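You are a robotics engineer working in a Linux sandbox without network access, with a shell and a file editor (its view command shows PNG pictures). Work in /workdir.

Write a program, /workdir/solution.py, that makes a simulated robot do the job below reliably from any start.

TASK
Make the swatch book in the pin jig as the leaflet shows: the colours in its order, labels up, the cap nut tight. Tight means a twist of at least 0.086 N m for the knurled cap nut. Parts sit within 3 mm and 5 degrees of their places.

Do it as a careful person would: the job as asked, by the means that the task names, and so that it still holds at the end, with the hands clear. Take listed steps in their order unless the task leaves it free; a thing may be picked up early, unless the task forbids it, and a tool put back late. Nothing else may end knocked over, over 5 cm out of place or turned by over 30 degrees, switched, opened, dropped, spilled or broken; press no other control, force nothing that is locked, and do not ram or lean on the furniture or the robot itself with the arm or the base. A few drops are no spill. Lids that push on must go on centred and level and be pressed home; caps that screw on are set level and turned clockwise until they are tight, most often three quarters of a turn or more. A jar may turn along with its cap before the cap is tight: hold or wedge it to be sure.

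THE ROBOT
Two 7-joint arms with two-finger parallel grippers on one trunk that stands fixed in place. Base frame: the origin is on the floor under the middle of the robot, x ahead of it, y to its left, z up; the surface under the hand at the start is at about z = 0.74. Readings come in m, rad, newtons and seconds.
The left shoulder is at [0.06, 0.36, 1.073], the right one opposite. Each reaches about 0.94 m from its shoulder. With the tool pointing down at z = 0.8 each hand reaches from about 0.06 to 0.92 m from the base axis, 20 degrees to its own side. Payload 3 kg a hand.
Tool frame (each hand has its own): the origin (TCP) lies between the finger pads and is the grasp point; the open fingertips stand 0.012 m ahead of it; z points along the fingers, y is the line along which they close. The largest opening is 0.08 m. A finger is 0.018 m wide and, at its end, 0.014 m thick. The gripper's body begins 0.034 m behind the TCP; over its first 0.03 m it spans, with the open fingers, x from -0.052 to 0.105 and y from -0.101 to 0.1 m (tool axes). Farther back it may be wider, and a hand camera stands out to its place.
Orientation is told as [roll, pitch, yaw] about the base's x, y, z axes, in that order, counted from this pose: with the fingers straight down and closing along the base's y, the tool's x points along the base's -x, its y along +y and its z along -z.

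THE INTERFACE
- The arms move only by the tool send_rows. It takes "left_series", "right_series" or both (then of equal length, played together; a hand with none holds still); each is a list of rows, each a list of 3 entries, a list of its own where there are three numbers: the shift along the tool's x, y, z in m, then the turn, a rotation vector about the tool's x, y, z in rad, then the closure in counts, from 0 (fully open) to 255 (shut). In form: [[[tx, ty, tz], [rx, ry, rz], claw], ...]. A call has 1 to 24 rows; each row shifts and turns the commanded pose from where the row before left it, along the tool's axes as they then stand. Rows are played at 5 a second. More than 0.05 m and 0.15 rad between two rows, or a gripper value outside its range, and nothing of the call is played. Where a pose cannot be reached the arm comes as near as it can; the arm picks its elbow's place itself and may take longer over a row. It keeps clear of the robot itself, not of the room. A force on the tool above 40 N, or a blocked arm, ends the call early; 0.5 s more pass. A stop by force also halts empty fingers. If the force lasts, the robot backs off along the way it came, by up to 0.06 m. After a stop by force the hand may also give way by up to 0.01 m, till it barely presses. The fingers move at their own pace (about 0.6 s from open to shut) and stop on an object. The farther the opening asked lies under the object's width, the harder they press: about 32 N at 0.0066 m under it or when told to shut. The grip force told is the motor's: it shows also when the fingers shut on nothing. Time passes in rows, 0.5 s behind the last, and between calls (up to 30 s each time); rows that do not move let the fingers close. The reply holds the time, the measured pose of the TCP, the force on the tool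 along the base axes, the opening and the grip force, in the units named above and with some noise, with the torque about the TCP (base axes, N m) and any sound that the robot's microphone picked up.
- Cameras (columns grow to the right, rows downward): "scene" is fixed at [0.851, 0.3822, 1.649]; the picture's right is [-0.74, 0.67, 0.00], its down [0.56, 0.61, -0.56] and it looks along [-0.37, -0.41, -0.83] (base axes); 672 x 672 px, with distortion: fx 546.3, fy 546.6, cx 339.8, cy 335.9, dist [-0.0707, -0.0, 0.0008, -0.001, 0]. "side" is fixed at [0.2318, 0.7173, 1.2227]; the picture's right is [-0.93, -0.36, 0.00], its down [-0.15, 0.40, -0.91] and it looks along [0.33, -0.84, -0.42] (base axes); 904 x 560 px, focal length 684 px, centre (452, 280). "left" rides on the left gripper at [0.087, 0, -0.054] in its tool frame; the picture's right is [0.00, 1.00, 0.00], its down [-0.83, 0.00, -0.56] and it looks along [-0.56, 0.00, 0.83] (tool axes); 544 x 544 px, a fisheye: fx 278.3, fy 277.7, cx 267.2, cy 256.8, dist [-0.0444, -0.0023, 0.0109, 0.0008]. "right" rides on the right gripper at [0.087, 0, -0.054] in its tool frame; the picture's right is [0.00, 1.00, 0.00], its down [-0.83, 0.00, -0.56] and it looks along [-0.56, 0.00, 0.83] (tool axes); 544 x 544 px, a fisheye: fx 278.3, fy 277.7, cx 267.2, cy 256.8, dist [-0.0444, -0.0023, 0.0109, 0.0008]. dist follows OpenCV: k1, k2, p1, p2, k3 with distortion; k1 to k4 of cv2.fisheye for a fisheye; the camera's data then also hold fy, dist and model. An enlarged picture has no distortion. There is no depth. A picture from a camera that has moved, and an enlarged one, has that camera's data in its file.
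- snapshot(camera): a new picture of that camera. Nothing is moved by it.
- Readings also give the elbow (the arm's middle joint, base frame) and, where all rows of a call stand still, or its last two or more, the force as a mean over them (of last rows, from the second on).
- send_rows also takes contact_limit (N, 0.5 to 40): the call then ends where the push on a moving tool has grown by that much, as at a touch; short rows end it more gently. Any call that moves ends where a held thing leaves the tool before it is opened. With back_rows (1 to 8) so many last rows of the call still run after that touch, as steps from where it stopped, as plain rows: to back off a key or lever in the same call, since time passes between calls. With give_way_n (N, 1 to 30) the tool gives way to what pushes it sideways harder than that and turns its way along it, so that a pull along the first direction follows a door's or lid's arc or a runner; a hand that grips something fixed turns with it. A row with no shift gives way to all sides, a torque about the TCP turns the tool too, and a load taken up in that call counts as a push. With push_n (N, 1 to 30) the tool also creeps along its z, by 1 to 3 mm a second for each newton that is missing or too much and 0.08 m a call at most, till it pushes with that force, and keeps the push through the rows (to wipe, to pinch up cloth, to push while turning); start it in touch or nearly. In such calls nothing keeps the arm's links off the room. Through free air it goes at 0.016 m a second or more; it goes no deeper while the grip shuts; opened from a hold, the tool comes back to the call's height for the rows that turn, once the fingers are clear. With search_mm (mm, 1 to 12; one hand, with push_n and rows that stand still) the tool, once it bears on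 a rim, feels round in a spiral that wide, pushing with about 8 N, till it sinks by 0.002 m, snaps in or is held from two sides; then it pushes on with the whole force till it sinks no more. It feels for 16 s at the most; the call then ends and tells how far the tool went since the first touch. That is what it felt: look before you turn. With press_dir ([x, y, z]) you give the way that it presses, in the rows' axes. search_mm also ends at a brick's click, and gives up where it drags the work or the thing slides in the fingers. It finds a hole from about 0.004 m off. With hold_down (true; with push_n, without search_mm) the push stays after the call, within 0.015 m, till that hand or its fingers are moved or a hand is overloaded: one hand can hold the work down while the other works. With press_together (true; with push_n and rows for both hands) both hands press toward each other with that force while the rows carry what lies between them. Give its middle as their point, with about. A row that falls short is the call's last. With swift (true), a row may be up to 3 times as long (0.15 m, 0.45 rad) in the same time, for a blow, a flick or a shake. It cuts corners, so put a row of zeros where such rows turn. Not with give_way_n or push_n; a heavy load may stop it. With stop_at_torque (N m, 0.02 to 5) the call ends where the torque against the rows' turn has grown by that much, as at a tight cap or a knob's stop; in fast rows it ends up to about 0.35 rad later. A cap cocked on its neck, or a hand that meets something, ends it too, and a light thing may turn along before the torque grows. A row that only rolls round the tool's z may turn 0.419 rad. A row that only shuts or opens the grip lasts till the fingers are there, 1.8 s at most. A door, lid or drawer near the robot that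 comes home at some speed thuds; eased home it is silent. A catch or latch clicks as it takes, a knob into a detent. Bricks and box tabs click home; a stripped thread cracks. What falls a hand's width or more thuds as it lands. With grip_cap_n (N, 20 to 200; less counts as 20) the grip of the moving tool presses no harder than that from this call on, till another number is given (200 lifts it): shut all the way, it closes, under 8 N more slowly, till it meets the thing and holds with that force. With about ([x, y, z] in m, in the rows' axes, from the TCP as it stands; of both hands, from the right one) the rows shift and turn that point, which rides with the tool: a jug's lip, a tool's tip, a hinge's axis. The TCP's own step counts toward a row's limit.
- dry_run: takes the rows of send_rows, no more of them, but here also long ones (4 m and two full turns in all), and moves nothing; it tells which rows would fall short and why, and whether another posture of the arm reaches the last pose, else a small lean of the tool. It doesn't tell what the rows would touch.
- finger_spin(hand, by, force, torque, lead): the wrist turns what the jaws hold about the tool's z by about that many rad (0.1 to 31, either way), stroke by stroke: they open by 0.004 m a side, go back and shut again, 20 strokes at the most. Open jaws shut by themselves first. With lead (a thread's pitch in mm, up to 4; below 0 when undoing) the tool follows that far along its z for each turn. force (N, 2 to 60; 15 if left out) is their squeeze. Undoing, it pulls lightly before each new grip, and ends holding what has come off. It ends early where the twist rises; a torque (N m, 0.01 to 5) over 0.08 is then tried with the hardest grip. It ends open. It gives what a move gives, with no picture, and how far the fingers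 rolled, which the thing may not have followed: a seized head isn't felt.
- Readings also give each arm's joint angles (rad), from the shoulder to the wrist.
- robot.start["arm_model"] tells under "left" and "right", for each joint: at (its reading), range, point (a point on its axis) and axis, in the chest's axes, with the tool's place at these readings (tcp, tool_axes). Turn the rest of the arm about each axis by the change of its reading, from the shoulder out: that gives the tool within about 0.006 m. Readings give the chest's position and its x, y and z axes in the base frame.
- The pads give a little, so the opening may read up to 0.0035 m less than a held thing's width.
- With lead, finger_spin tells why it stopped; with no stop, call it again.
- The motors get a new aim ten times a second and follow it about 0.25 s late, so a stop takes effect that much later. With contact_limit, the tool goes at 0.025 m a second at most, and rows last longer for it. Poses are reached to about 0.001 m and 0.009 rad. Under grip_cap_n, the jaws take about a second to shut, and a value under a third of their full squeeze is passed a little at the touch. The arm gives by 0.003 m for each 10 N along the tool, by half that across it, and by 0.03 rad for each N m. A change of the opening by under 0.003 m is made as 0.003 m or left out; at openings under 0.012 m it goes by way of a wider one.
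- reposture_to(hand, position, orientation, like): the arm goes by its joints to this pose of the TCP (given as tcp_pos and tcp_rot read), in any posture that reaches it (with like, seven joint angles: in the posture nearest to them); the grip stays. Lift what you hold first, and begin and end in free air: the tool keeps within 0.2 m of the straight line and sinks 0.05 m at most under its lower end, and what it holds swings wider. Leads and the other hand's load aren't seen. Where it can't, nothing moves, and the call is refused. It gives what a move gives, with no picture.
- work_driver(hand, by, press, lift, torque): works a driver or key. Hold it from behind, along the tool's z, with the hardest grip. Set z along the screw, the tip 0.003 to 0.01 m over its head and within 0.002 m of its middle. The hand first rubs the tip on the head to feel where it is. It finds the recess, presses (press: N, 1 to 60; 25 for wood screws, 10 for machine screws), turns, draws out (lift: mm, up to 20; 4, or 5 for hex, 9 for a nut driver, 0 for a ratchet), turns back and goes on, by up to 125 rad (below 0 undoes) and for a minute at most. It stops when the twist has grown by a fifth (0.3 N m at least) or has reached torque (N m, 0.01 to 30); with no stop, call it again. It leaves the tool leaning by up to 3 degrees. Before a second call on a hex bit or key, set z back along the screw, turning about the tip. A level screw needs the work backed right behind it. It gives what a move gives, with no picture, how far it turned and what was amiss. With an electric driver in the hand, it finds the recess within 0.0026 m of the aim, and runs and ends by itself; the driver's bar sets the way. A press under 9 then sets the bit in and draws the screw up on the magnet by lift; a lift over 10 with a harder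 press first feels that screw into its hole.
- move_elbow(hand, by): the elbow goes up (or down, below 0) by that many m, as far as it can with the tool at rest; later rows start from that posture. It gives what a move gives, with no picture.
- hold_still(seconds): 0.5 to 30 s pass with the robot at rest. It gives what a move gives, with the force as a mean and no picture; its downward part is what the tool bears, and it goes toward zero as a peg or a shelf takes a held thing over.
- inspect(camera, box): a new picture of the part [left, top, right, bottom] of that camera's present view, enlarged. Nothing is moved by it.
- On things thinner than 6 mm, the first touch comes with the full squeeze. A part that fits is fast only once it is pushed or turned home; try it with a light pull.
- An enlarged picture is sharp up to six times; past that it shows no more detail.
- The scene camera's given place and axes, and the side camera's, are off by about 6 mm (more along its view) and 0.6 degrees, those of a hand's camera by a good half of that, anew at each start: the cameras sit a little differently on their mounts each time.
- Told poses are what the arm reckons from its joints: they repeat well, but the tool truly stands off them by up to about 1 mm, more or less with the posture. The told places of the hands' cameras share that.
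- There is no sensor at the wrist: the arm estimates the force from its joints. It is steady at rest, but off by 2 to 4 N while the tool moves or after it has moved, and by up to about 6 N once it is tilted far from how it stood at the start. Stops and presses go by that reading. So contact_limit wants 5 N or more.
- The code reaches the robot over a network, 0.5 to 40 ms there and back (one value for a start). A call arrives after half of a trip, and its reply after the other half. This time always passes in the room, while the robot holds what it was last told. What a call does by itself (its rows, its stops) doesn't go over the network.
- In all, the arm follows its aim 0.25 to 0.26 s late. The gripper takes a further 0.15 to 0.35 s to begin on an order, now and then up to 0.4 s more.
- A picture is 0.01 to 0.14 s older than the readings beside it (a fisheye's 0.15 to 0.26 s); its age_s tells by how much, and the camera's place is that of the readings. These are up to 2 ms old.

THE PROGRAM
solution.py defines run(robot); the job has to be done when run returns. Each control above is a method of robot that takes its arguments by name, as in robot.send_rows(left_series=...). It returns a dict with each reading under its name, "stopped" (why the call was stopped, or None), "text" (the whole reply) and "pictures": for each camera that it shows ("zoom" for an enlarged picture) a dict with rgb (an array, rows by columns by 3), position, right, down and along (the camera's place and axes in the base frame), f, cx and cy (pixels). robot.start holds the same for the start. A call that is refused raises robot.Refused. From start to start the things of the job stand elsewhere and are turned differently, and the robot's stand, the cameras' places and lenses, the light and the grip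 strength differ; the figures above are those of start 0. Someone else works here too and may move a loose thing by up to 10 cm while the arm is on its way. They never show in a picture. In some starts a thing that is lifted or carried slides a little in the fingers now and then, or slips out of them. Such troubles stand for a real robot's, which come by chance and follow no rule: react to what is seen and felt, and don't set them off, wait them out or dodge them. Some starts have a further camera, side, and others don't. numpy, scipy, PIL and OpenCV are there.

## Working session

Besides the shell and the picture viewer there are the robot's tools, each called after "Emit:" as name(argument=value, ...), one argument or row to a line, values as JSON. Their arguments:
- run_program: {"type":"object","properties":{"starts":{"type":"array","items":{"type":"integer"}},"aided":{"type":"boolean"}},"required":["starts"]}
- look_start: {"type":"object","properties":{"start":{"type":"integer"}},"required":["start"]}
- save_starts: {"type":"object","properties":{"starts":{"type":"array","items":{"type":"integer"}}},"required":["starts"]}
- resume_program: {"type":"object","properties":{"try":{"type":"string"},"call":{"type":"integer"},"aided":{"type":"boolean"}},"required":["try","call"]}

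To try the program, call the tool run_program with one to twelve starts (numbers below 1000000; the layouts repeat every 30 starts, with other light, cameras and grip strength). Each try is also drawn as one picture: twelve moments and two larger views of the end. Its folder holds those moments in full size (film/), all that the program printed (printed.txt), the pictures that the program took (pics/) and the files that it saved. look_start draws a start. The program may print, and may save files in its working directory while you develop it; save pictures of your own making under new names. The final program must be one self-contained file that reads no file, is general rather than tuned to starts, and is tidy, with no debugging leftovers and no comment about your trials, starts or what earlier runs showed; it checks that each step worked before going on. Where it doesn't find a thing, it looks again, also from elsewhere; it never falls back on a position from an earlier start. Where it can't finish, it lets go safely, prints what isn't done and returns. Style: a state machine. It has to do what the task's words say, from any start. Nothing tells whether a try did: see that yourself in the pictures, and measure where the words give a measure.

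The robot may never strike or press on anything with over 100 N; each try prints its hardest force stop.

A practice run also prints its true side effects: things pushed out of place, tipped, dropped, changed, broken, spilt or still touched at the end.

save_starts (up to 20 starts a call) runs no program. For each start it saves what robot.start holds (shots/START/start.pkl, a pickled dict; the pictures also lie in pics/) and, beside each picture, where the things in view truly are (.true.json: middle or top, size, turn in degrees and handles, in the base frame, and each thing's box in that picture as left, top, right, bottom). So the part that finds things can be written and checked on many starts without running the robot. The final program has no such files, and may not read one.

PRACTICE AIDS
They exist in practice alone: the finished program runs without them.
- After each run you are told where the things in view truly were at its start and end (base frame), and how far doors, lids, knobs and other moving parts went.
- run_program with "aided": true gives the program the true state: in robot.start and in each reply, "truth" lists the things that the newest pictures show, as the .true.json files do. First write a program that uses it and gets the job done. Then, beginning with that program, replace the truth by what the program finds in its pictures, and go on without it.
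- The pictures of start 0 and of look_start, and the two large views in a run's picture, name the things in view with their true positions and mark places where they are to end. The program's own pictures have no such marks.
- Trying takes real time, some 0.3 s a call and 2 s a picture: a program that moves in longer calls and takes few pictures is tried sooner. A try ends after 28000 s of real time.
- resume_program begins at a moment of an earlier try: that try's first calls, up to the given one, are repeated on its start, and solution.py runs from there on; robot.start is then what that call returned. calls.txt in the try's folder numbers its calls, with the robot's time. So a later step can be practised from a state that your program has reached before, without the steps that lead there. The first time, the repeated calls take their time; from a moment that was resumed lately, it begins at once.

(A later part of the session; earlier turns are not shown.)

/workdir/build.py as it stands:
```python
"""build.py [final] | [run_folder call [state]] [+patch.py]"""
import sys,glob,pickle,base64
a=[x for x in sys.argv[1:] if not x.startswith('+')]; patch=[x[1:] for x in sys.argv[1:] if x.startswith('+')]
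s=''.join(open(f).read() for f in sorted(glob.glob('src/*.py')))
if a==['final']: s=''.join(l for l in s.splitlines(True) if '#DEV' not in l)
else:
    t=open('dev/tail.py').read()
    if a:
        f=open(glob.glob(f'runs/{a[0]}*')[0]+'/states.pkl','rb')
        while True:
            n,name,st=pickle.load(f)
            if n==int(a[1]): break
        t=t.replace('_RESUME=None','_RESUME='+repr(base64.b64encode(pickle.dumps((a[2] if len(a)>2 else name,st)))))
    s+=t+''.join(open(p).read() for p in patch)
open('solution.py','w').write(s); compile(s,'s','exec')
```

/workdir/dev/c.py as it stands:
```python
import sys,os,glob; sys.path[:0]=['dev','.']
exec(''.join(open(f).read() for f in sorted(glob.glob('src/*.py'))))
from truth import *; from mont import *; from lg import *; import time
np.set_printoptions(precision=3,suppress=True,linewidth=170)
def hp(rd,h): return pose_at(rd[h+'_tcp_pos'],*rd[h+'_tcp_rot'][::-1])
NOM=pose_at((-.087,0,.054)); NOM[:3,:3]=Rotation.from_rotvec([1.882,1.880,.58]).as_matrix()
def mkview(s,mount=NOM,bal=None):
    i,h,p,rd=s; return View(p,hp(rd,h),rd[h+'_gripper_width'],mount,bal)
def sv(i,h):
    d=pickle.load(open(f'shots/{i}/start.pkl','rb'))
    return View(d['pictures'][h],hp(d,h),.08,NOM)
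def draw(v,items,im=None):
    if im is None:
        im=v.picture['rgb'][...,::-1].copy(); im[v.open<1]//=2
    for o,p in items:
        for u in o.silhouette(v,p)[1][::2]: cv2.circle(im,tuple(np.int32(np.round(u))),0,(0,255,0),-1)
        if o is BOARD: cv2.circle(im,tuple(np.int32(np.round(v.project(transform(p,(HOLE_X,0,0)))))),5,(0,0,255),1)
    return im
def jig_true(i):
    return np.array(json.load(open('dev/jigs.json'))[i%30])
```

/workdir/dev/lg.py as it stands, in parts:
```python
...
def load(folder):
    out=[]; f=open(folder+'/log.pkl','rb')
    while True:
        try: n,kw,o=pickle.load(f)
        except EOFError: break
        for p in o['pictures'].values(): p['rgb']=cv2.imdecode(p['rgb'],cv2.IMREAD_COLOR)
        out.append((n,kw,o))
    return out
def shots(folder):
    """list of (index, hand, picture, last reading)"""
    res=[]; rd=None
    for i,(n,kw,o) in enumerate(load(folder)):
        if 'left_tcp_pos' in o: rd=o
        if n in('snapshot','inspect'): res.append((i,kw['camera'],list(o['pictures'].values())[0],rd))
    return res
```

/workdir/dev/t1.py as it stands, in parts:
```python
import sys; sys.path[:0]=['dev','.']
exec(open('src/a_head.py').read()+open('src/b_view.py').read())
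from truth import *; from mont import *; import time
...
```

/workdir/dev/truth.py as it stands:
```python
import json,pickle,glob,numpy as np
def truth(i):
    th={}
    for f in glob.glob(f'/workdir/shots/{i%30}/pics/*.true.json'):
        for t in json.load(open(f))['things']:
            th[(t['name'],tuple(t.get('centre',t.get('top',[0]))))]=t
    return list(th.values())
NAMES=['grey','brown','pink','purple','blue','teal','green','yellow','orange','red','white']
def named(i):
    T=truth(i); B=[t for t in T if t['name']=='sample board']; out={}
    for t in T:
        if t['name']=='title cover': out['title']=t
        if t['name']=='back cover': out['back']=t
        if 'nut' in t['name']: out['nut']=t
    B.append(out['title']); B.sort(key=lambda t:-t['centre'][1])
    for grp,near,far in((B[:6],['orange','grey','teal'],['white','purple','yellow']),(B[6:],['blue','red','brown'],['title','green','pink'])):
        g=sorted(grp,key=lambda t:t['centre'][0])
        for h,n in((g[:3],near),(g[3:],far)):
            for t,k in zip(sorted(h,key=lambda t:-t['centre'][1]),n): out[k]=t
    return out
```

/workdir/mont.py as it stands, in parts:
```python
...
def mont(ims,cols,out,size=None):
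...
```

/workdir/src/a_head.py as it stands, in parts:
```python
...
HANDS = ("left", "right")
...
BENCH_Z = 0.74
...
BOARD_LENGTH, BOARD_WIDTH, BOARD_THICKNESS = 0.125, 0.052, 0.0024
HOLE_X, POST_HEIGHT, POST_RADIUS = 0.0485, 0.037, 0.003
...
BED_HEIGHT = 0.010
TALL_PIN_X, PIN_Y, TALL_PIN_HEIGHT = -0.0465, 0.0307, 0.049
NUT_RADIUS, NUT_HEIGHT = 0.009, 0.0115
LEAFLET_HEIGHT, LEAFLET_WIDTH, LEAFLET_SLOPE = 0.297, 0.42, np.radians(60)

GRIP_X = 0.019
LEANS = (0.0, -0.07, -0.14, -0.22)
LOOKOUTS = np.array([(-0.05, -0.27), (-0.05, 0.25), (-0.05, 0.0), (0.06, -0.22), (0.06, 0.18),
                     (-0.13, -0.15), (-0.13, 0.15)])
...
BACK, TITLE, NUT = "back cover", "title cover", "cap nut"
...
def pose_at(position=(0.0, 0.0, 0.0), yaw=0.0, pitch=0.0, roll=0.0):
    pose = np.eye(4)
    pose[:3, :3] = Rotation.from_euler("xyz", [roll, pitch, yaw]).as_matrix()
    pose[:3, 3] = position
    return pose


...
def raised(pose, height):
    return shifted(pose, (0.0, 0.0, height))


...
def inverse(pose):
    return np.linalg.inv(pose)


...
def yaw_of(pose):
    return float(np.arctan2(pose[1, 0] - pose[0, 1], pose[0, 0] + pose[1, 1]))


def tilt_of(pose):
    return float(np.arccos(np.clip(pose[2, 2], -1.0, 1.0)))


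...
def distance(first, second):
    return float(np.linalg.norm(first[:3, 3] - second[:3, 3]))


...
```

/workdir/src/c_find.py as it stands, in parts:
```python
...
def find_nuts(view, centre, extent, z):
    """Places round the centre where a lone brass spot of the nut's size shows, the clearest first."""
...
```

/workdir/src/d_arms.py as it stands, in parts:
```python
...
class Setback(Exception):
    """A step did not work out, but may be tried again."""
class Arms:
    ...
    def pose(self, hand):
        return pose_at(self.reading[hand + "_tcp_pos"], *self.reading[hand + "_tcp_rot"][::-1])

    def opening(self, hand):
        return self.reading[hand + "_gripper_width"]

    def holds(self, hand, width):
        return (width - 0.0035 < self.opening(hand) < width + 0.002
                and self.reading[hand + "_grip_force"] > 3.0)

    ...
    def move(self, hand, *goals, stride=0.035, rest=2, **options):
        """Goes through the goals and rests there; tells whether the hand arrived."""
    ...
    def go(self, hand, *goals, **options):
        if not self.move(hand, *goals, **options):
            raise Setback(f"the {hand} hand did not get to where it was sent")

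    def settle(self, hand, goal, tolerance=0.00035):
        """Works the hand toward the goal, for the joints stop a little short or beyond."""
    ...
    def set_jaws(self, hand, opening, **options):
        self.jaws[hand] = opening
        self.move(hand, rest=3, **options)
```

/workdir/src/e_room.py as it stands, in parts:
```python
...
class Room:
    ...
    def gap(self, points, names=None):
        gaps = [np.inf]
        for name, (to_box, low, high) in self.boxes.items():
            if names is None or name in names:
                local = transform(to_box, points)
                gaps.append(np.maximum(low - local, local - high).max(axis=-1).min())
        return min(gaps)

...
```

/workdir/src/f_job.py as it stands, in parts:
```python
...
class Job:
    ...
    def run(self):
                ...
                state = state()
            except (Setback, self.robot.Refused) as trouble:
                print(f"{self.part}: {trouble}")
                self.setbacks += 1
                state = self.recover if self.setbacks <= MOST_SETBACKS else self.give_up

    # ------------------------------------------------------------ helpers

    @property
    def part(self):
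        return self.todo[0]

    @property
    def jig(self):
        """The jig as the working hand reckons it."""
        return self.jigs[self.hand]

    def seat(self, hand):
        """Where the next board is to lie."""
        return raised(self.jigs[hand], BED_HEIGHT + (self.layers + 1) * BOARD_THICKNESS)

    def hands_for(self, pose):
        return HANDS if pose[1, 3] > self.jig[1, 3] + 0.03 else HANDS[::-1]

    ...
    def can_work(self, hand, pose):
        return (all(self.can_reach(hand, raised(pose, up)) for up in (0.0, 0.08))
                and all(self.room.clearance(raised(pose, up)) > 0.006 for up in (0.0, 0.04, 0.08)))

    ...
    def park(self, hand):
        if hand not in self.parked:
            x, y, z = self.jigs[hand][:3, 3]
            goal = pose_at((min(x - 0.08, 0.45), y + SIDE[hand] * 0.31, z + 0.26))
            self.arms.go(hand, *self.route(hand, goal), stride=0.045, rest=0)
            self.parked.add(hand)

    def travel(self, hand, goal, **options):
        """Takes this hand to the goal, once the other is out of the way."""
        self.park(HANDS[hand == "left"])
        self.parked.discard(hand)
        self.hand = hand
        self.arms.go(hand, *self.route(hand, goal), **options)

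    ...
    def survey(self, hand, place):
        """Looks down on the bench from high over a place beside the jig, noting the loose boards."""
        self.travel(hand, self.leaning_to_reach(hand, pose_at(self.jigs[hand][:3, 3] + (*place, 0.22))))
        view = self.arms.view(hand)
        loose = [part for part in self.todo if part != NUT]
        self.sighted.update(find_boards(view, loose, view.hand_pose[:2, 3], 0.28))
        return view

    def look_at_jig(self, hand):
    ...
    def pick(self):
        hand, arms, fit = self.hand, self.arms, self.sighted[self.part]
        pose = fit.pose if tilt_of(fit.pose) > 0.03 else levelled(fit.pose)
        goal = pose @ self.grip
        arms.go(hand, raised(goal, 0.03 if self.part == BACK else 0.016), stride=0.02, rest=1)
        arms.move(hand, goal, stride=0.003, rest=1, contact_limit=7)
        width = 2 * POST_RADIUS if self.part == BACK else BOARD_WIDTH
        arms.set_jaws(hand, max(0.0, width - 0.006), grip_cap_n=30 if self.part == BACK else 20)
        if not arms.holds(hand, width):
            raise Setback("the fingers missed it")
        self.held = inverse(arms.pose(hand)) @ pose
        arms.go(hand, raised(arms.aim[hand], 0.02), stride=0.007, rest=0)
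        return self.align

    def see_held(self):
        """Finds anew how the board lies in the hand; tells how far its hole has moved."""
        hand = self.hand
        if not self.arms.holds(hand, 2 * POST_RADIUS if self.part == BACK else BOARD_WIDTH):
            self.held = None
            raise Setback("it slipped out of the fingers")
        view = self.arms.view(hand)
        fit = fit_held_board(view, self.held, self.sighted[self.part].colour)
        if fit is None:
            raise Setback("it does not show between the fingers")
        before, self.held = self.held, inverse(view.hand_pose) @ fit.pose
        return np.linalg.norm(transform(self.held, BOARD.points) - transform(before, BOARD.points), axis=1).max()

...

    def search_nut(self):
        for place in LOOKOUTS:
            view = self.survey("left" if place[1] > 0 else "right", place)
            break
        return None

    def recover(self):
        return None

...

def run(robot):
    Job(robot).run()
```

View /workdir/runs/009_start0/film.png

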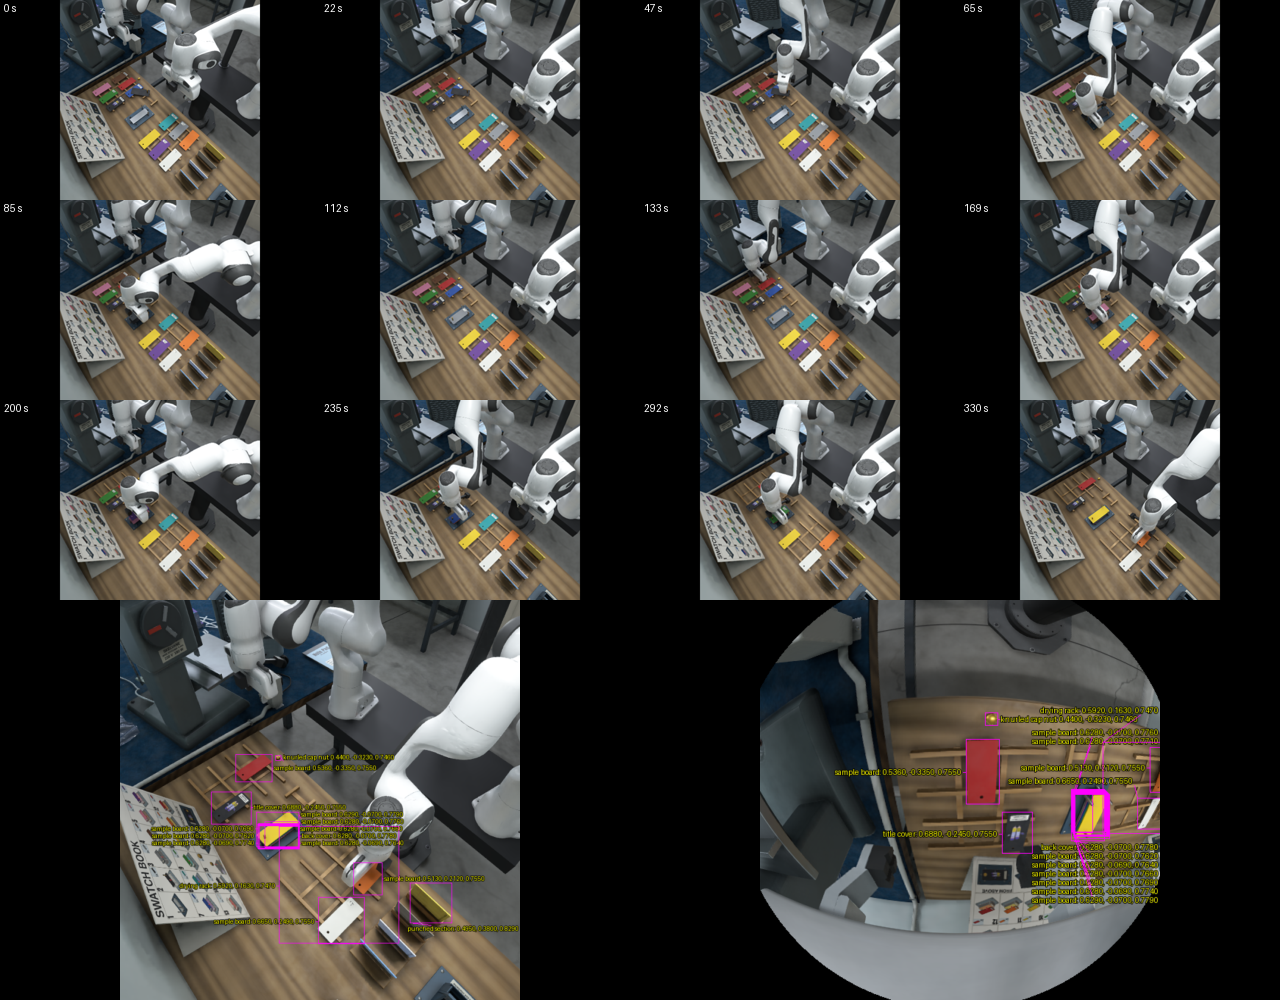

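```bash
cd /workdir && python - <<'EOF'
s=open('src/d_arms.py').read()
s=s.replace('''        if not self.move(hand, *goals, **options):
            raise''','''        if self.move(hand, *goals, **options):
            return
        nearly = not self.reading["stopped"] and distance(self.pose(hand), goals[-1]) < 0.015
        if not (nearly and self.move(hand, goals[-1])):
            raise''')
open('src/d_arms.py','w').write(s)
s=open('src/f_job.py').read()
a=s.index('    def search_nut'); b=s.index('    def recover')
s=s[:a]+'''    # ------------------------------------------------------------ the cap nut

    def sight_nut(self, view, centre, extent):
        """The nut on the bench, leaving out what only shows on the book or the leaflet."""
        for place in find_nuts(view, centre, extent, BENCH_Z + NUT_HEIGHT / 2):
            sight_line = np.linspace(place, view.pose[:3, 3], 60)
            if self.room.gap(sight_line, ("jig", "leaflet", "things at the left", "things at the right")) > 0.0:
                return np.array([*place[:2], BENCH_Z])
        return None

    def plan_nut_grip(self):
        nut = pose_at(self.nut)
        yaws = sorted(np.radians(np.arange(-180, 180, 15)), key=lambda yaw: abs(np.sin((yaw - self.setbacks) / 2)))
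        for lean, hand, yaw in itertools.product((0.0, -0.12, -0.24, 0.25, 0.5), self.hands_for(nut), yaws):
            grip = pose_at((0.0, 0.0, 0.005 + 0.008 * abs(lean)), pitch=lean) @ pose_at((0.0, 0.0, 0.0085))
            if self.can_work(hand, nut @ pose_at(yaw=yaw) @ grip):
                return hand, yaw, grip
        raise Setback("there is no room to grip it")

    def search_nut(self):
        for place in LOOKOUTS:
            view = self.survey("left" if place[1] > 0 else "right", place)
            self.nut = self.sight_nut(view, view.hand_pose[:2, 3], 0.3)
            if self.nut is not None:
                return self.approach_nut
        raise Setback("it was not found")

    def approach_nut(self):
        before = self.nut
        hand, yaw, self.grip = self.plan_nut_grip()
        self.arms.jaws[hand] = 0.03
        self.travel(hand, raised(pose_at(before, yaw) @ self.grip, 0.07))
        self.nut = self.sight_nut(self.arms.view(hand), before, 0.16)
        if self.nut is None:
            return self.search_nut
        return self.pick_nut if np.linalg.norm(self.nut - before) < 0.012 else self.approach_nut

    def pick_nut(self):
        hand, arms = self.hand, self.arms
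        nut = pose_at(self.nut, yaw_of(arms.aim[hand]))
        goal = nut @ self.grip
        arms.go(hand, raised(goal, 0.022), stride=0.02, rest=1)
        arms.move(hand, goal, stride=0.003, rest=1, contact_limit=7)
        arms.view(hand)#DEV
        arms.set_jaws(hand, 0.0, grip_cap_n=25)
        if not arms.holds(hand, 2 * NUT_RADIUS):
            raise Setback("the fingers missed it")
        self.held = inverse(arms.pose(hand)) @ nut
        self.held[1, 3] = 0.0
        arms.go(hand, raised(arms.aim[hand], 0.02), stride=0.007, rest=0)
        return self.place_nut

    def place_nut(self):
        hand, arms = self.hand, self.arms
        post_top = self.jig @ pose_at((HOLE_X, 0.0, BED_HEIGHT + BOARD_THICKNESS + POST_HEIGHT))
        self.travel(hand, raised(post_top, 0.012) @ inverse(self.held))
        arms.view(hand)
        return self.tighten

    def tighten(self):
        return None

'''+s[b:]
open('src/f_job.py','w').write(s)
EOF
python build.py 009 213
```

```text
(no output)
```

Emit:
resume_program(
  try="009_start0",
  call=213,
  aided=true,
)

```text
start 0: the program ran to its end; ended at 477 s after 111 calls; force stops 0; side effects: fan cap is still touched; picture: runs/010_start0/film.png
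truly, at the start (base frame, m): back cover middle [0.51, -0.211, 0.775], turned 39.0 degrees; sample board middle [0.514, 0.159, 0.755], turned -87.0 degrees; sample board middle [0.54, -0.417, 0.755], turned -87.0 degrees; sample board middle [0.696, -0.409, 0.755], turned -89.0 degrees; sample board middle [0.67, 0.167, 0.755], turned -86.0 degrees; sample board middle [0.532, -0.253, 0.755], turned -88.0 degrees; sample board middle [0.518, 0.077, 0.755], turned -88.0 degrees; sample board middle [0.692, -0.327, 0.755], turned -86.0 degrees; sample board middle [0.674, 0.085, 0.755], turned -88.0 degrees; sample board middle [0.51, 0.241, 0.755], turned -87.0 degrees; sample board middle [0.536, -0.335, 0.755], turned -87.0 degrees; sample board middle [0.665, 0.249, 0.755], turned -88.0 degrees; title cover middle [0.688, -0.245, 0.755], turned -87.0 degrees; knurled cap nut middle [0.44, -0.323, 0.746], turned 71.0 degrees; stitcher flywheel middle [0.59, -0.588, 1.195], turned to -0.0 degrees (shut 0.0, open 360.0); stitcher driver middle [0.484, -0.686, 1.034], slid to -0.0 (shut 0.0, open 0.028)
truly, at the end (base frame, m): back cover middle [0.628, -0.069, 0.777], turned -90.0 degrees; sample board middle [0.629, -0.07, 0.762], turned -90.0 degrees; sample board middle [0.629, -0.069, 0.764], turned -90.0 degrees; sample board middle [0.628, -0.07, 0.766], turned -89.0 degrees; sample board middle [0.629, -0.07, 0.769], turned -90.0 degrees; sample board middle [0.629, -0.07, 0.771], turned -90.0 degrees; sample board middle [0.629, -0.069, 0.774], turned -89.0 degrees; sample board middle [0.629, -0.069, 0.776], turned -89.0 degrees; sample board middle [0.629, -0.069, 0.778], turned -89.0 degrees; sample board middle [0.629, -0.069, 0.781], turned -89.0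 degrees; sample board middle [0.628, -0.07, 0.783], turned -89.0 degrees; sample board middle [0.628, -0.069, 0.786], turned -90.0 degrees; title cover middle [0.629, -0.07, 0.788], turned -89.0 degrees; knurled cap nut middle [0.676, -0.07, 0.817], turned 71.0 degrees; cover rest middle [0.496, -0.126, 0.747], turned -87.0 degrees; punched section middle [0.495, 0.38, 0.829], turned -90.0 degrees
truly, parts that move: stitcher flywheel turns from 0 (shut) to 360 (open) degrees: -0 at the start, -0 to -0 on the way, -0 at the end; stitcher driver slides from 0 (shut) to 28 (open) mm: -0 at the start, -0 to -0 on the way, -0 at the end
```

```bash
cd /workdir && sed -n "/== search_nut/,\$p" runs/010_start0/trace.txt | cut -c1-200; grep -A9 "== slide" runs/010_start0/trace.txt | grep "find_b\|push" | cut -c1-150; tail -3 runs/010_start0/calls.txt | cut -c1-200; python - <<'EOF'
import sys; sys.path[:0]=['dev','.']
from c import *
S=shots('runs/010_start0')
ims=[s[2]['rgb'][...,::-1] for s in S[-5:]]
mont(ims[:3]+[cv2.resize(i[240:420,182:362],(544,544),interpolation=cv2.INTER_CUBIC) for i in ims[2:]],3,'v/a.png')
L=load('runs/010_start0'); print([t for t in L[-1][2]['truth'] if 'nut' in t['name']])
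EOF
```

```text
  # == search_nut ['cap nut']
101 send r  t=463.0 p=[577.5,-340.2,967.4] r=[0.005,0.002,0.002] w=0.0662 g=0.2 F=[-2.5,-0.2,-0.3] q=[0.2,0.1,-0.2,2.3,0.0,0.8,0.0]
102 snap r 
  # find_boards {}
  # find_nuts [[440.8, -324.0, 745.7]]
  # == approach_nut ['cap nut']
103 send r  t=465.9 p=[440.3,-323.8,823.6] r=[-0.002,0.002,0.0] w=0.03 g=0.0 F=[-1.7,-0.4,-1.7] q=[0.2,0.1,-0.1,2.8,0.0,0.3,0.1]
104 snap r 
  # find_nuts [[440.0, -323.6, 745.7]]
  # == pick_nut ['cap nut']
105 send r  t=467.3 p=[440.1,-323.2,775.3] r=[-0.002,0.002,0.0] w=0.03 g=0.0 F=[-1.8,-0.3,1.1] q=[0.2,0.3,-0.1,2.7,0.1,0.1,0.0]
106 send r {'contact_limit': 7} t=469.6 p=[440.6,-323.3,753.8] r=[-0.002,0.002,0.0] w=0.03 g=0.0 F=[-2.9,-0.9,0.5] q=[0.2,0.4,-0.0,2.7,0.1,0.1,-0.0]
107 snap r 
108 send r {'grip_cap_n': 25} t=471.9 p=[440.5,-323.3,753.8] r=[-0.002,0.002,0.0] w=0.017 g=22.4 F=[-2.8,-0.8,0.5] q=[0.2,0.4,-0.0,2.7,0.1,0.1,-0.0]
109 send r  t=473.0 p=[440.4,-323.4,773.8] r=[-0.002,0.002,0.0] w=0.017 g=22.4 F=[-2.3,-1.6,-1.7] q=[0.2,0.3,-0.1,2.7,0.1,0.1,0.0]
  # == place_nut ['cap nut']
110 send r  t=477.0 p=[676.5,-70.3,824.6] r=[-0.002,0.002,0.0] w=0.017 g=22.6 F=[-0.5,0.2,-0.2] q=[0.5,0.7,-0.0,1.7,0.0,0.8,0.4]
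111 snap r 
  # == tighten ['cap nut']
  # find_boards orange [510.4, 241.1, 756.9] rpy[-0.8, -0.1, 3.4] s=1.00 c=[-0.019  0.595  0.698] rel=-0.01 ev=[0.   0.   1.76 0.  ]
4 send l {'push_n': 7} t=326.4 p=[511.1,232.7,769.1] r=[-0.002,0.002,1.634] w=0.0502 g=0.0 F=[-2.2,1.4,6.8] q=[0.5,0.4,-0.2,2.5,0.3,0.3,1.7]
5 send l {'push_n': 7} t=328.9 p=[513.1,196.8,769.0] r=[-0.002,0.002,1.632] w=0.05 g=0.0 F=[-1.2,2.7,5.6] q=[0.6,0.5,-0.2,2.4,0.3,0.3,1.8]
  # find_boards white [666.0, 249.1, 757.0] rpy[-0.6, 0.0, 2.0] s=1.00 c=[ 0.616 -0.003  0.031] rel=0.59 ev=[ 0.    0.    2.12 -0.21]
57 send l {'push_n': 7} t=400.8 p=[666.4,241.6,769.2] r=[-0.002,-0.004,1.606] w=0.0502 g=0.0 F=[-3.3,0.7,6.3] q=[0.3,0.7,-0.1,1.9,0.1,0.5,1.7]
58 send l {'push_n': 7} t=403.5 p=[668.0,197.4,769.3] r=[-0.002,-0.004,1.606] w=0.0502 g=0.0 F=[-0.9,3.5,7.6] q=[0.4,0.7,-0.1,1.9,0.1,0.6,1.8]
322 473.0 s send_rows
323 477.0 s send_rows
324 477.0 s snapshot
[{'name': 'knurled cap nut', 'centre': [0.676, -0.07, 0.817], 'size': [0.018, 0.018, 0.012], 'yaw': 71.0, 'tilt': 0, 'foot_top_z': [0.811, 0.822]}]
```

View /workdir/v/a.png

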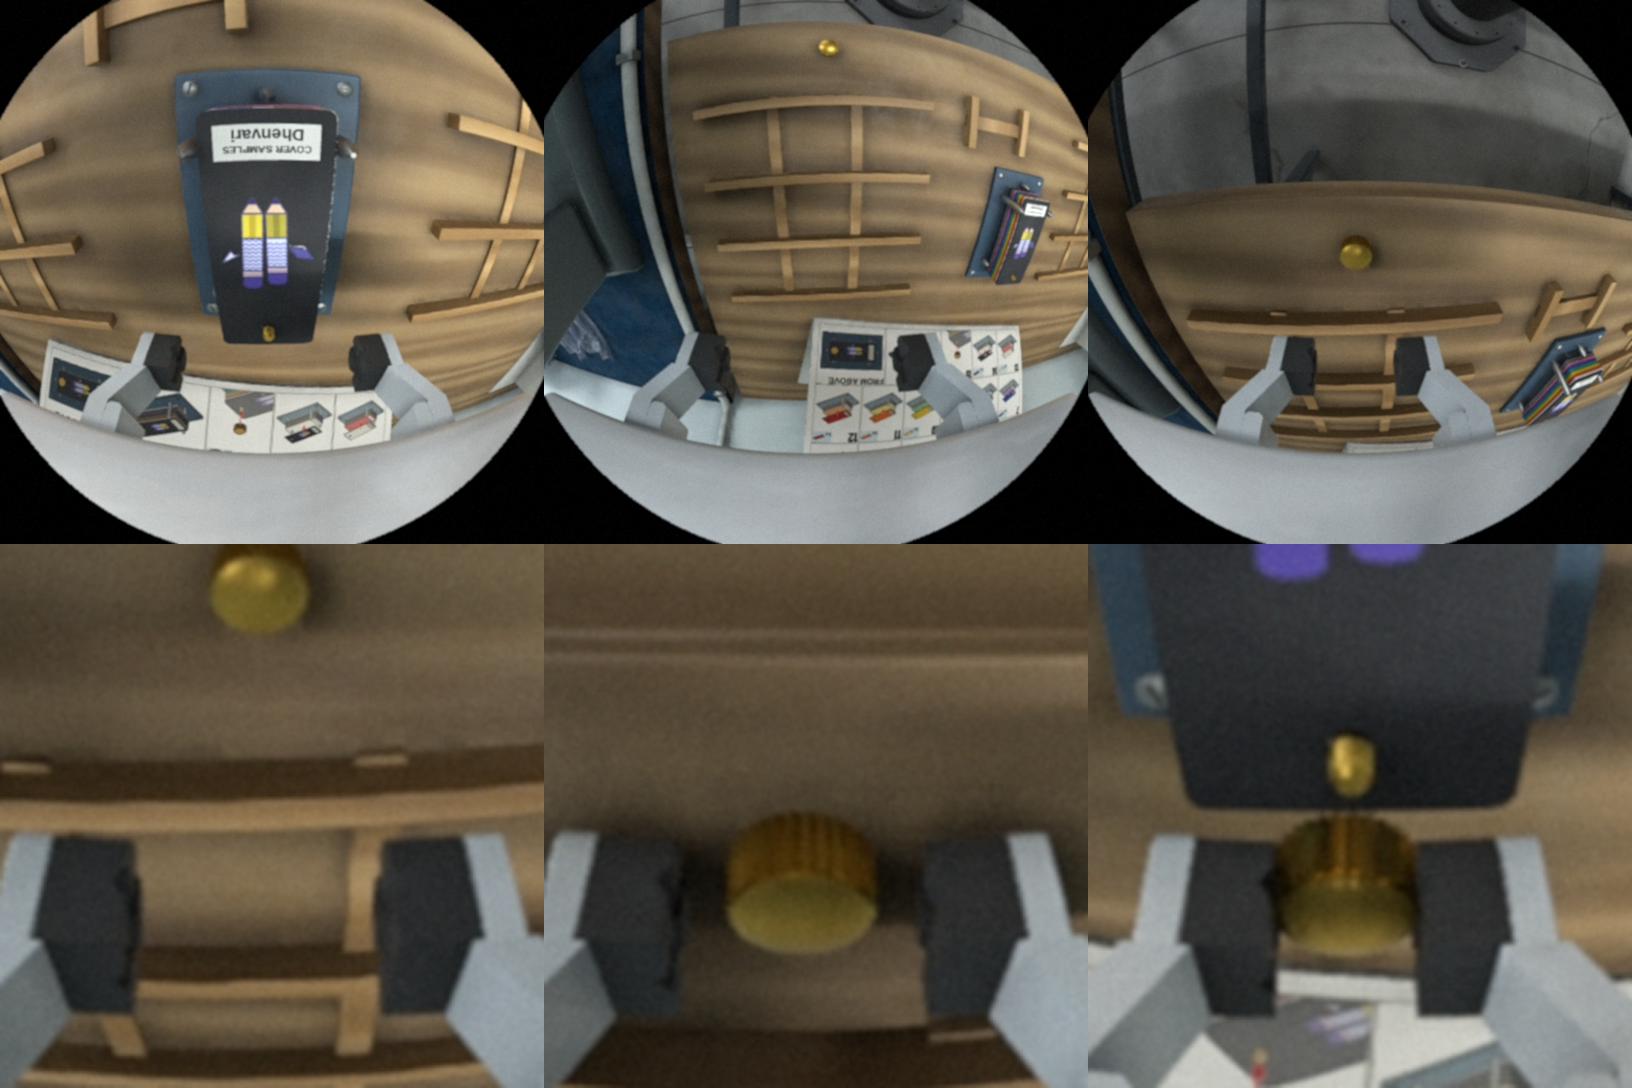

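```bash
cd /workdir && cat > dev/p1.py <<'EOF'
def _patch(job,R):
    def show(tag,o=None):
        A=job.arms; o=o or A.reading; A.reading=o
        s=R.snapshot(camera='right'); s2=R.inspect(camera='side',box=[330,270,430,370])
        t=[(t['name'][:5],t['centre'],t['yaw'],t['tilt'],t['foot_top_z']) for t in s['truth'] if 'nut' in t['name'] or 'back' in t['name']]
        print(tag,o['t'],o['right_tcp_pos'],o['right_tcp_rot'],o['right_gripper_width'],o['right_ft_force'],o['right_wrist_torque'],t,[l for l in o['text'].split('\n') if not l.startswith(('t:','left_','right_','chest'))],o['stopped'],[k for k in o if not k.startswith(('left','right'))] if 'spin' in tag else '')
    def tighten():
        A=job.arms; h='right'
        A.move(h,raised(A.aim[h],-.011),stride=.004)
        A.move(h,raised(A.aim[h],-.012),stride=.001,contact_limit=7); show('down')
        for k in range(3):
            show('spin',R.finger_spin(hand=h,by=6.3,force=15,torque=.12,lead=1.0))
    job.tighten=tighten
EOF
python build.py 010 111 +dev/p1.py
```

```text
(no output)
```

Emit:
resume_program(
  try="010_start0",
  call=324,
  aided=true,
)

```text
start 0: the program ran to its end; ended at 566 s after 13 calls; force stops 0; side effects: none; picture: runs/011_start0/film.png
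truly, at the start (base frame, m): back cover middle [0.51, -0.211, 0.775], turned 39.0 degrees; sample board middle [0.514, 0.159, 0.755], turned -87.0 degrees; sample board middle [0.54, -0.417, 0.755], turned -87.0 degrees; sample board middle [0.696, -0.409, 0.755], turned -89.0 degrees; sample board middle [0.67, 0.167, 0.755], turned -86.0 degrees; sample board middle [0.532, -0.253, 0.755], turned -88.0 degrees; sample board middle [0.518, 0.077, 0.755], turned -88.0 degrees; sample board middle [0.692, -0.327, 0.755], turned -86.0 degrees; sample board middle [0.674, 0.085, 0.755], turned -88.0 degrees; sample board middle [0.51, 0.241, 0.755], turned -87.0 degrees; sample board middle [0.536, -0.335, 0.755], turned -87.0 degrees; sample board middle [0.665, 0.249, 0.755], turned -88.0 degrees; title cover middle [0.688, -0.245, 0.755], turned -87.0 degrees; knurled cap nut middle [0.44, -0.323, 0.746], turned 71.0 degrees; stitcher flywheel middle [0.59, -0.588, 1.195], turned to -0.0 degrees (shut 0.0, open 360.0); stitcher driver middle [0.484, -0.686, 1.034], slid to -0.0 (shut 0.0, open 0.028)
truly, at the end (base frame, m): back cover middle [0.628, -0.07, 0.777], turned -91.0 degrees; sample board middle [0.628, -0.07, 0.762], turned -90.0 degrees; sample board middle [0.628, -0.07, 0.764], turned -90.0 degrees; sample board middle [0.627, -0.07, 0.766], turned -90.0 degrees; sample board middle [0.628, -0.071, 0.769], turned -91.0 degrees; sample board middle [0.628, -0.071, 0.771], turned -90.0 degrees; sample board middle [0.628, -0.07, 0.774], turned -90.0 degrees; sample board middle [0.628, -0.07, 0.776], turned -90.0 degrees; sample board middle [0.628, -0.07, 0.778], turned -90.0 degrees; sample board middle [0.628, -0.07, 0.781], turned -90.0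 degrees; sample board middle [0.628, -0.07, 0.783], turned -90.0 degrees; sample board middle [0.628, -0.07, 0.786], turned -90.0 degrees; title cover middle [0.628, -0.07, 0.788], turned -90.0 degrees; knurled cap nut middle [0.676, -0.071, 0.798], turned 71.0 degrees; cover rest middle [0.496, -0.126, 0.747], turned -87.0 degrees; punched section middle [0.495, 0.38, 0.829], turned -90.0 degrees
truly, parts that move: stitcher flywheel turns from 0 (shut) to 360 (open) degrees: -0 at the start, -0 to -0 on the way, -0 at the end; stitcher driver slides from 0 (shut) to 28 (open) mm: -0 at the start, -0 to -0 on the way, -0 at the end
down 481.0 [0.6763, -0.0705, 0.8092] [0.0, 0.002, 0.0] 0.017 [0.0, -0.9, -0.8] [0.15, -0.07, 0.16] [('back ', [0.627, -0.07, 0.777], -90.0, 0, [0.758, 0.797]), ('knurl', [0.676, -0.07, 0.801], 72.0, 0, [0.796, 0.807])] ["right joints allow a turn about the tool's z of: [2.094, -4.538]", "stopped in row 10 (right hand): the force on the tool changed by as much as was asked; the commanded pose now lies on the row's line, as far along as the tool got"] stopped in row 10 (right hand): the force on the tool changed by as much as was asked; the commanded pose now lies on the row's line, as far along as the tool got 
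spin 508.9 [0.6761, -0.0708, 0.8083] [0.002, 0.005, -0.021] 0.0281 [-1.5, 1.1, 1.5] [-0.14, -0.33, 0.1] [('back ', [0.627, -0.07, 0.777], -91.0, 0, [0.758, 0.797]), ('knurl', [0.676, -0.071, 0.8], 72.0, 0, [0.795, 0.806])] ['fingers rolled: 6.301', 'strokes: 4'] None ['stopped', 'text', 't', 'chest position', 'chest axes', 'fingers rolled', 'strokes', 'truth', 'pictures']
spin 537.3 [0.6765, -0.0709, 0.8078] [0.004, 0.002, -0.045] 0.0281 [-3.4, -0.3, -1.6] [0.13, -0.33, -0.18] [('back ', [0.628, -0.07, 0.777], -91.0, 0, [0.758, 0.797]), ('knurl', [0.676, -0.071, 0.799], 71.0, 0, [0.794, 0.805])] ['fingers rolled: 6.301', 'strokes: 4'] None ['stopped', 'text', 't', 'chest position', 'chest axes', 'fingers rolled', 'strokes', 'truth', 'pictures']
spin 565.8 [0.676, -0.0712, 0.8078] [0.003, 0.004, -0.063] 0.0281 [-2.1, 0.9, -0.8] [0.0, -0.3, -0.14] [('back ', [0.628, -0.07, 0.777], -91.0, 0, [0.758, 0.797]), ('knurl', [0.676, -0.071, 0.798], 71.0, 0, [0.793, 0.804])] ['fingers rolled: 6.301', 'strokes: 4'] None ['stopped', 'text', 't', 'chest position', 'chest axes', 'fingers rolled', 'strokes', 'truth', 'pictures']
```

```bash
cd /workdir && tail -3 runs/011_start0/calls.txt; python - <<'EOF'
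s=open('dev/p1.py').read()
a=s.index("        A.move(h,raised(A.aim[h],-.011)")
s=s[:a]+'''        A.aim[h]=A.pose(h); A.jaws[h]=.028
        A.move(h,raised(A.aim[h],-.0015),stride=.004)
        show('spin',R.finger_spin(hand=h,by=31,force=15,torque=.12,lead=1.0))
        show('spin',R.finger_spin(hand=h,by=3,force=15,torque=.12,lead=1.0))
        show('spin',R.finger_spin(hand=h,by=3,force=40,torque=.2,lead=1.0))
        show('spin',R.finger_spin(hand=h,by=3,force=60,torque=.4,lead=1.0))
    job.tighten=tighten
'''
open('dev/p1.py','w').write(s)
EOF
python build.py 010 111 +dev/p1.py
```

```text
335 565.8 s finger_spin
336 565.8 s snapshot
337 565.9 s inspect
```

Emit:
resume_program(
  try="011_start0",
  call=335,
  aided=true,
)

```text
start 0: the program ran to its end; ended at 687 s after 13 calls; force stops 0; side effects: none; picture: runs/012_start0/film.png
truly, at the start (base frame, m): back cover middle [0.51, -0.211, 0.775], turned 39.0 degrees; sample board middle [0.514, 0.159, 0.755], turned -87.0 degrees; sample board middle [0.54, -0.417, 0.755], turned -87.0 degrees; sample board middle [0.696, -0.409, 0.755], turned -89.0 degrees; sample board middle [0.67, 0.167, 0.755], turned -86.0 degrees; sample board middle [0.532, -0.253, 0.755], turned -88.0 degrees; sample board middle [0.518, 0.077, 0.755], turned -88.0 degrees; sample board middle [0.692, -0.327, 0.755], turned -86.0 degrees; sample board middle [0.674, 0.085, 0.755], turned -88.0 degrees; sample board middle [0.51, 0.241, 0.755], turned -87.0 degrees; sample board middle [0.536, -0.335, 0.755], turned -87.0 degrees; sample board middle [0.665, 0.249, 0.755], turned -88.0 degrees; title cover middle [0.688, -0.245, 0.755], turned -87.0 degrees; knurled cap nut middle [0.44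, -0.323, 0.746], turned 71.0 degrees; stitcher flywheel middle [0.59, -0.588, 1.195], turned to -0.0 degrees (shut 0.0, open 360.0); stitcher driver middle [0.484, -0.686, 1.034], slid to -0.0 (shut 0.0, open 0.028)
truly, at the end (base frame, m): back cover middle [0.627, -0.07, 0.777], turned -91.0 degrees; sample board middle [0.628, -0.07, 0.762], turned -90.0 degrees; sample board middle [0.628, -0.07, 0.764], turned -90.0 degrees; sample board middle [0.627, -0.07, 0.767], turned -90.0 degrees; sample board middle [0.628, -0.071, 0.769], turned -91.0 degrees; sample board middle [0.628, -0.071, 0.772], turned -90.0 degrees; sample board middle [0.628, -0.07, 0.774], turned -90.0 degrees; sample board middle [0.628, -0.07, 0.776], turned -90.0 degrees; sample board middle [0.628, -0.07, 0.779], turned -90.0 degrees; sample board middle [0.628, -0.07, 0.781], turned -90.0 degrees; sample board middle [0.627, -0.07, 0.784], turned -90.0 degrees; sample board middle [0.628, -0.07, 0.786], turned -90.0 degrees; title cover middle [0.628, -0.07, 0.789], turned -90.0 degrees; knurled cap nut middle [0.676, -0.071, 0.796], turned 123.0 degrees; cover rest middle [0.496, -0.126, 0.747], turned -87.0 degrees; punched section middle [0.495, 0.38, 0.829], turned -90.0 degrees
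truly, parts that move: stitcher flywheel turns from 0 (shut) to 360 (open) degrees: -0 at the start, -0 to -0 on the way, -0 at the end; stitcher driver slides from 0 (shut) to 28 (open) mm: -0 at the start, -0 to -0 on the way, -0 at the end
spin 635.6 [0.6765, -0.0706, 0.8031] [0.002, 0.009, -0.616] 0.0281 [-2.7, -2.4, -1.2] [0.2, -0.41, 0.04] [('back ', [0.627, -0.07, 0.777], -90.0, 0, [0.758, 0.797]), ('knurl', [0.676, -0.07, 0.796], 160.0, 0, [0.79, 0.801])] ['fingers rolled: 16.441', 'strokes: 8', 'stopped: the twist at the wrist rose to the torque asked for'] the twist at the wrist rose to the torque asked for ['stopped', 'text', 't', 'chest position', 'chest axes', 'fingers rolled', 'strokes', 'truth', 'pictures']
spin 647.8 [0.677, -0.0711, 0.8031] [0.002, 0.011, -0.677] 0.0281 [-2.6, 1.3, -0.7] [-0.05, -0.33, -0.14] [('back ', [0.627, -0.07, 0.777], -90.0, 0, [0.758, 0.797]), ('knurl', [0.676, -0.07, 0.796], 156.0, 0, [0.79, 0.801])] ['fingers rolled: 0.035', 'strokes: 2', 'stopped: the twist at the wrist rose to the torque asked for'] the twist at the wrist rose to the torque asked for ['stopped', 'text', 't', 'chest position', 'chest axes', 'fingers rolled', 'strokes', 'truth', 'pictures']
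spin 660.3 [0.677, -0.0714, 0.803] [0.0, 0.01, -0.903] 0.0278 [-2.9, -1.1, -2.1] [0.24, -0.14, -0.06] [('back ', [0.627, -0.07, 0.777], -90.0, 0, [0.758, 0.797]), ('knurl', [0.676, -0.07, 0.796], 143.0, 0, [0.79, 0.801])] ['fingers rolled: 0.035', 'strokes: 2', 'stopped: the twist at the wrist rose to the torque asked for'] the twist at the wrist rose to the torque asked for ['stopped', 'text', 't', 'chest position', 'chest axes', 'fingers rolled', 'strokes', 'truth', 'pictures']
spin 687.2 [0.6767, -0.0714, 0.8028] [0.003, 0.009, -0.756] 0.0278 [-2.0, -0.3, 0.4] [0.06, -0.27, -0.06] [('back ', [0.627, -0.07, 0.777], -91.0, 0, [0.758, 0.797]), ('knurl', [0.676, -0.071, 0.796], 123.0, 0, [0.79, 0.801])] ['fingers rolled: 3.002', 'strokes: 3'] None ['stopped', 'text', 't', 'chest position', 'chest axes', 'fingers rolled', 'strokes', 'truth', 'pictures']
```

```bash
cd /workdir && python - <<'EOF'
s=open('src/f_job.py').read()
a=s.index('    def place_nut'); b=s.index('def run(robot)')
s=s[:a]+'''    def post_at(self, height):
        return self.jig @ pose_at((HOLE_X, 0.0, BED_HEIGHT + BOARD_THICKNESS + height))

    def place_nut(self):
        hand, arms = self.hand, self.arms
        self.travel(hand, self.post_at(POST_HEIGHT + 0.012) @ inverse(self.held))
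        if not arms.holds(hand, 2 * NUT_RADIUS):
            raise Setback("it slipped out of the fingers")
        arms.view(hand)
        over = self.post_at(POST_HEIGHT + 0.003) @ inverse(self.held)
        arms.go(hand, over, stride=0.004, rest=1)
        arms.settle(hand, over)
        arms.move(hand, raised(arms.aim[hand], -0.0075), stride=0.001, contact_limit=7)
        if tilt_of(self.held) > 0.03:
            arms.set_jaws(hand, 0.03)
            arms.go(hand, raised(arms.aim[hand], 0.02), self.post_at(POST_HEIGHT + 0.033))
            arms.view(hand)#DEV
            arms.go(hand, self.post_at(POST_HEIGHT + 0.0125), stride=0.005)
        return self.tighten

    def tighten(self):
        """Turns the nut down until a fresh try at the full twist no longer moves it."""
        self.held = None
        for _ in range(5):
            rolled, resisted = self.arms.spin(self.hand, 25.0, TIGHTENING_TORQUE, THREAD_PITCH)
            if resisted and rolled < 0.3:
                return self.check_nut
        raise Setback("it does not get tight")

    def check_nut(self):
        self.arms.go(self.hand, raised(self.arms.aim[self.hand], 0.02), stride=0.01, rest=0)
        self.look_at_jig(self.hand)
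        self.todo.pop(0)
        return self.clear_hands

    def clear_hands(self):
        for hand in HANDS:
            self.park(hand)
        print("The swatch book is done.")

    # ------------------------------------------------------------ setbacks

    def recover(self):
        self.looks = 0
        if self.held is not None and self.arms.holds(self.hand, self.width):
            return None
        self.held = None
        self.arms.set_jaws(self.hand, min(self.arms.opening(self.hand) + 0.016, 0.08))
        return self.search_nut if self.part == NUT else self.search

    def give_up(self):
        return None


'''+s[b:]
s=s.replace('''    @property
    def jig(self):''','''    @property
    def width(self):
        """How wide the part is where it is gripped."""
        return {BACK: 2 * POST_RADIUS, NUT: 2 * NUT_RADIUS}.get(self.part, BOARD_WIDTH)

    @property
    def jig(self):''')
s=s.replace('''        width = 2 * POST_RADIUS if self.part == BACK else BOARD_WIDTH
        arms.set_jaws(hand, max(0.0, width - 0.006), grip_cap_n=30 if self.part == BACK else 20)
        if not arms.holds(hand, width):''','''        arms.set_jaws(hand, self.width - 0.006, grip_cap_n=30 if self.part == BACK else 20)
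        if not arms.holds(hand, self.width):''')
s=s.replace("holds(hand, 2 * POST_RADIUS if self.part == BACK else BOARD_WIDTH)","holds(hand, self.width)")
open('src/f_job.py','w').write(s)
s=open('src/d_arms.py').read().rstrip()+'''

    def spin(self, hand, by, torque, pitch):
        """Turns what is between the fingers clockwise; tells how far, and whether it resisted."""
        self.reading = self.robot.finger_spin(hand=hand, by=by, force=15, torque=torque, lead=1000 * pitch)
        self.aim[hand], self.jaws[hand] = self.pose(hand), self.opening(hand)
        return self.reading["fingers rolled"], "twist" in (self.reading["stopped"] or "")
'''
open('src/d_arms.py','w').write(s)
s=open('src/a_head.py').read()
s=s.replace("GRIP_X = 0.019","THREAD_PITCH, TIGHTENING_TORQUE = 0.001, 0.15\nGRIP_X = 0.019").replace("0.009, 0.0115","0.009, 0.011")
open('src/a_head.py','w').write(s)
EOF
python build.py; nproc
```

```text
2
```

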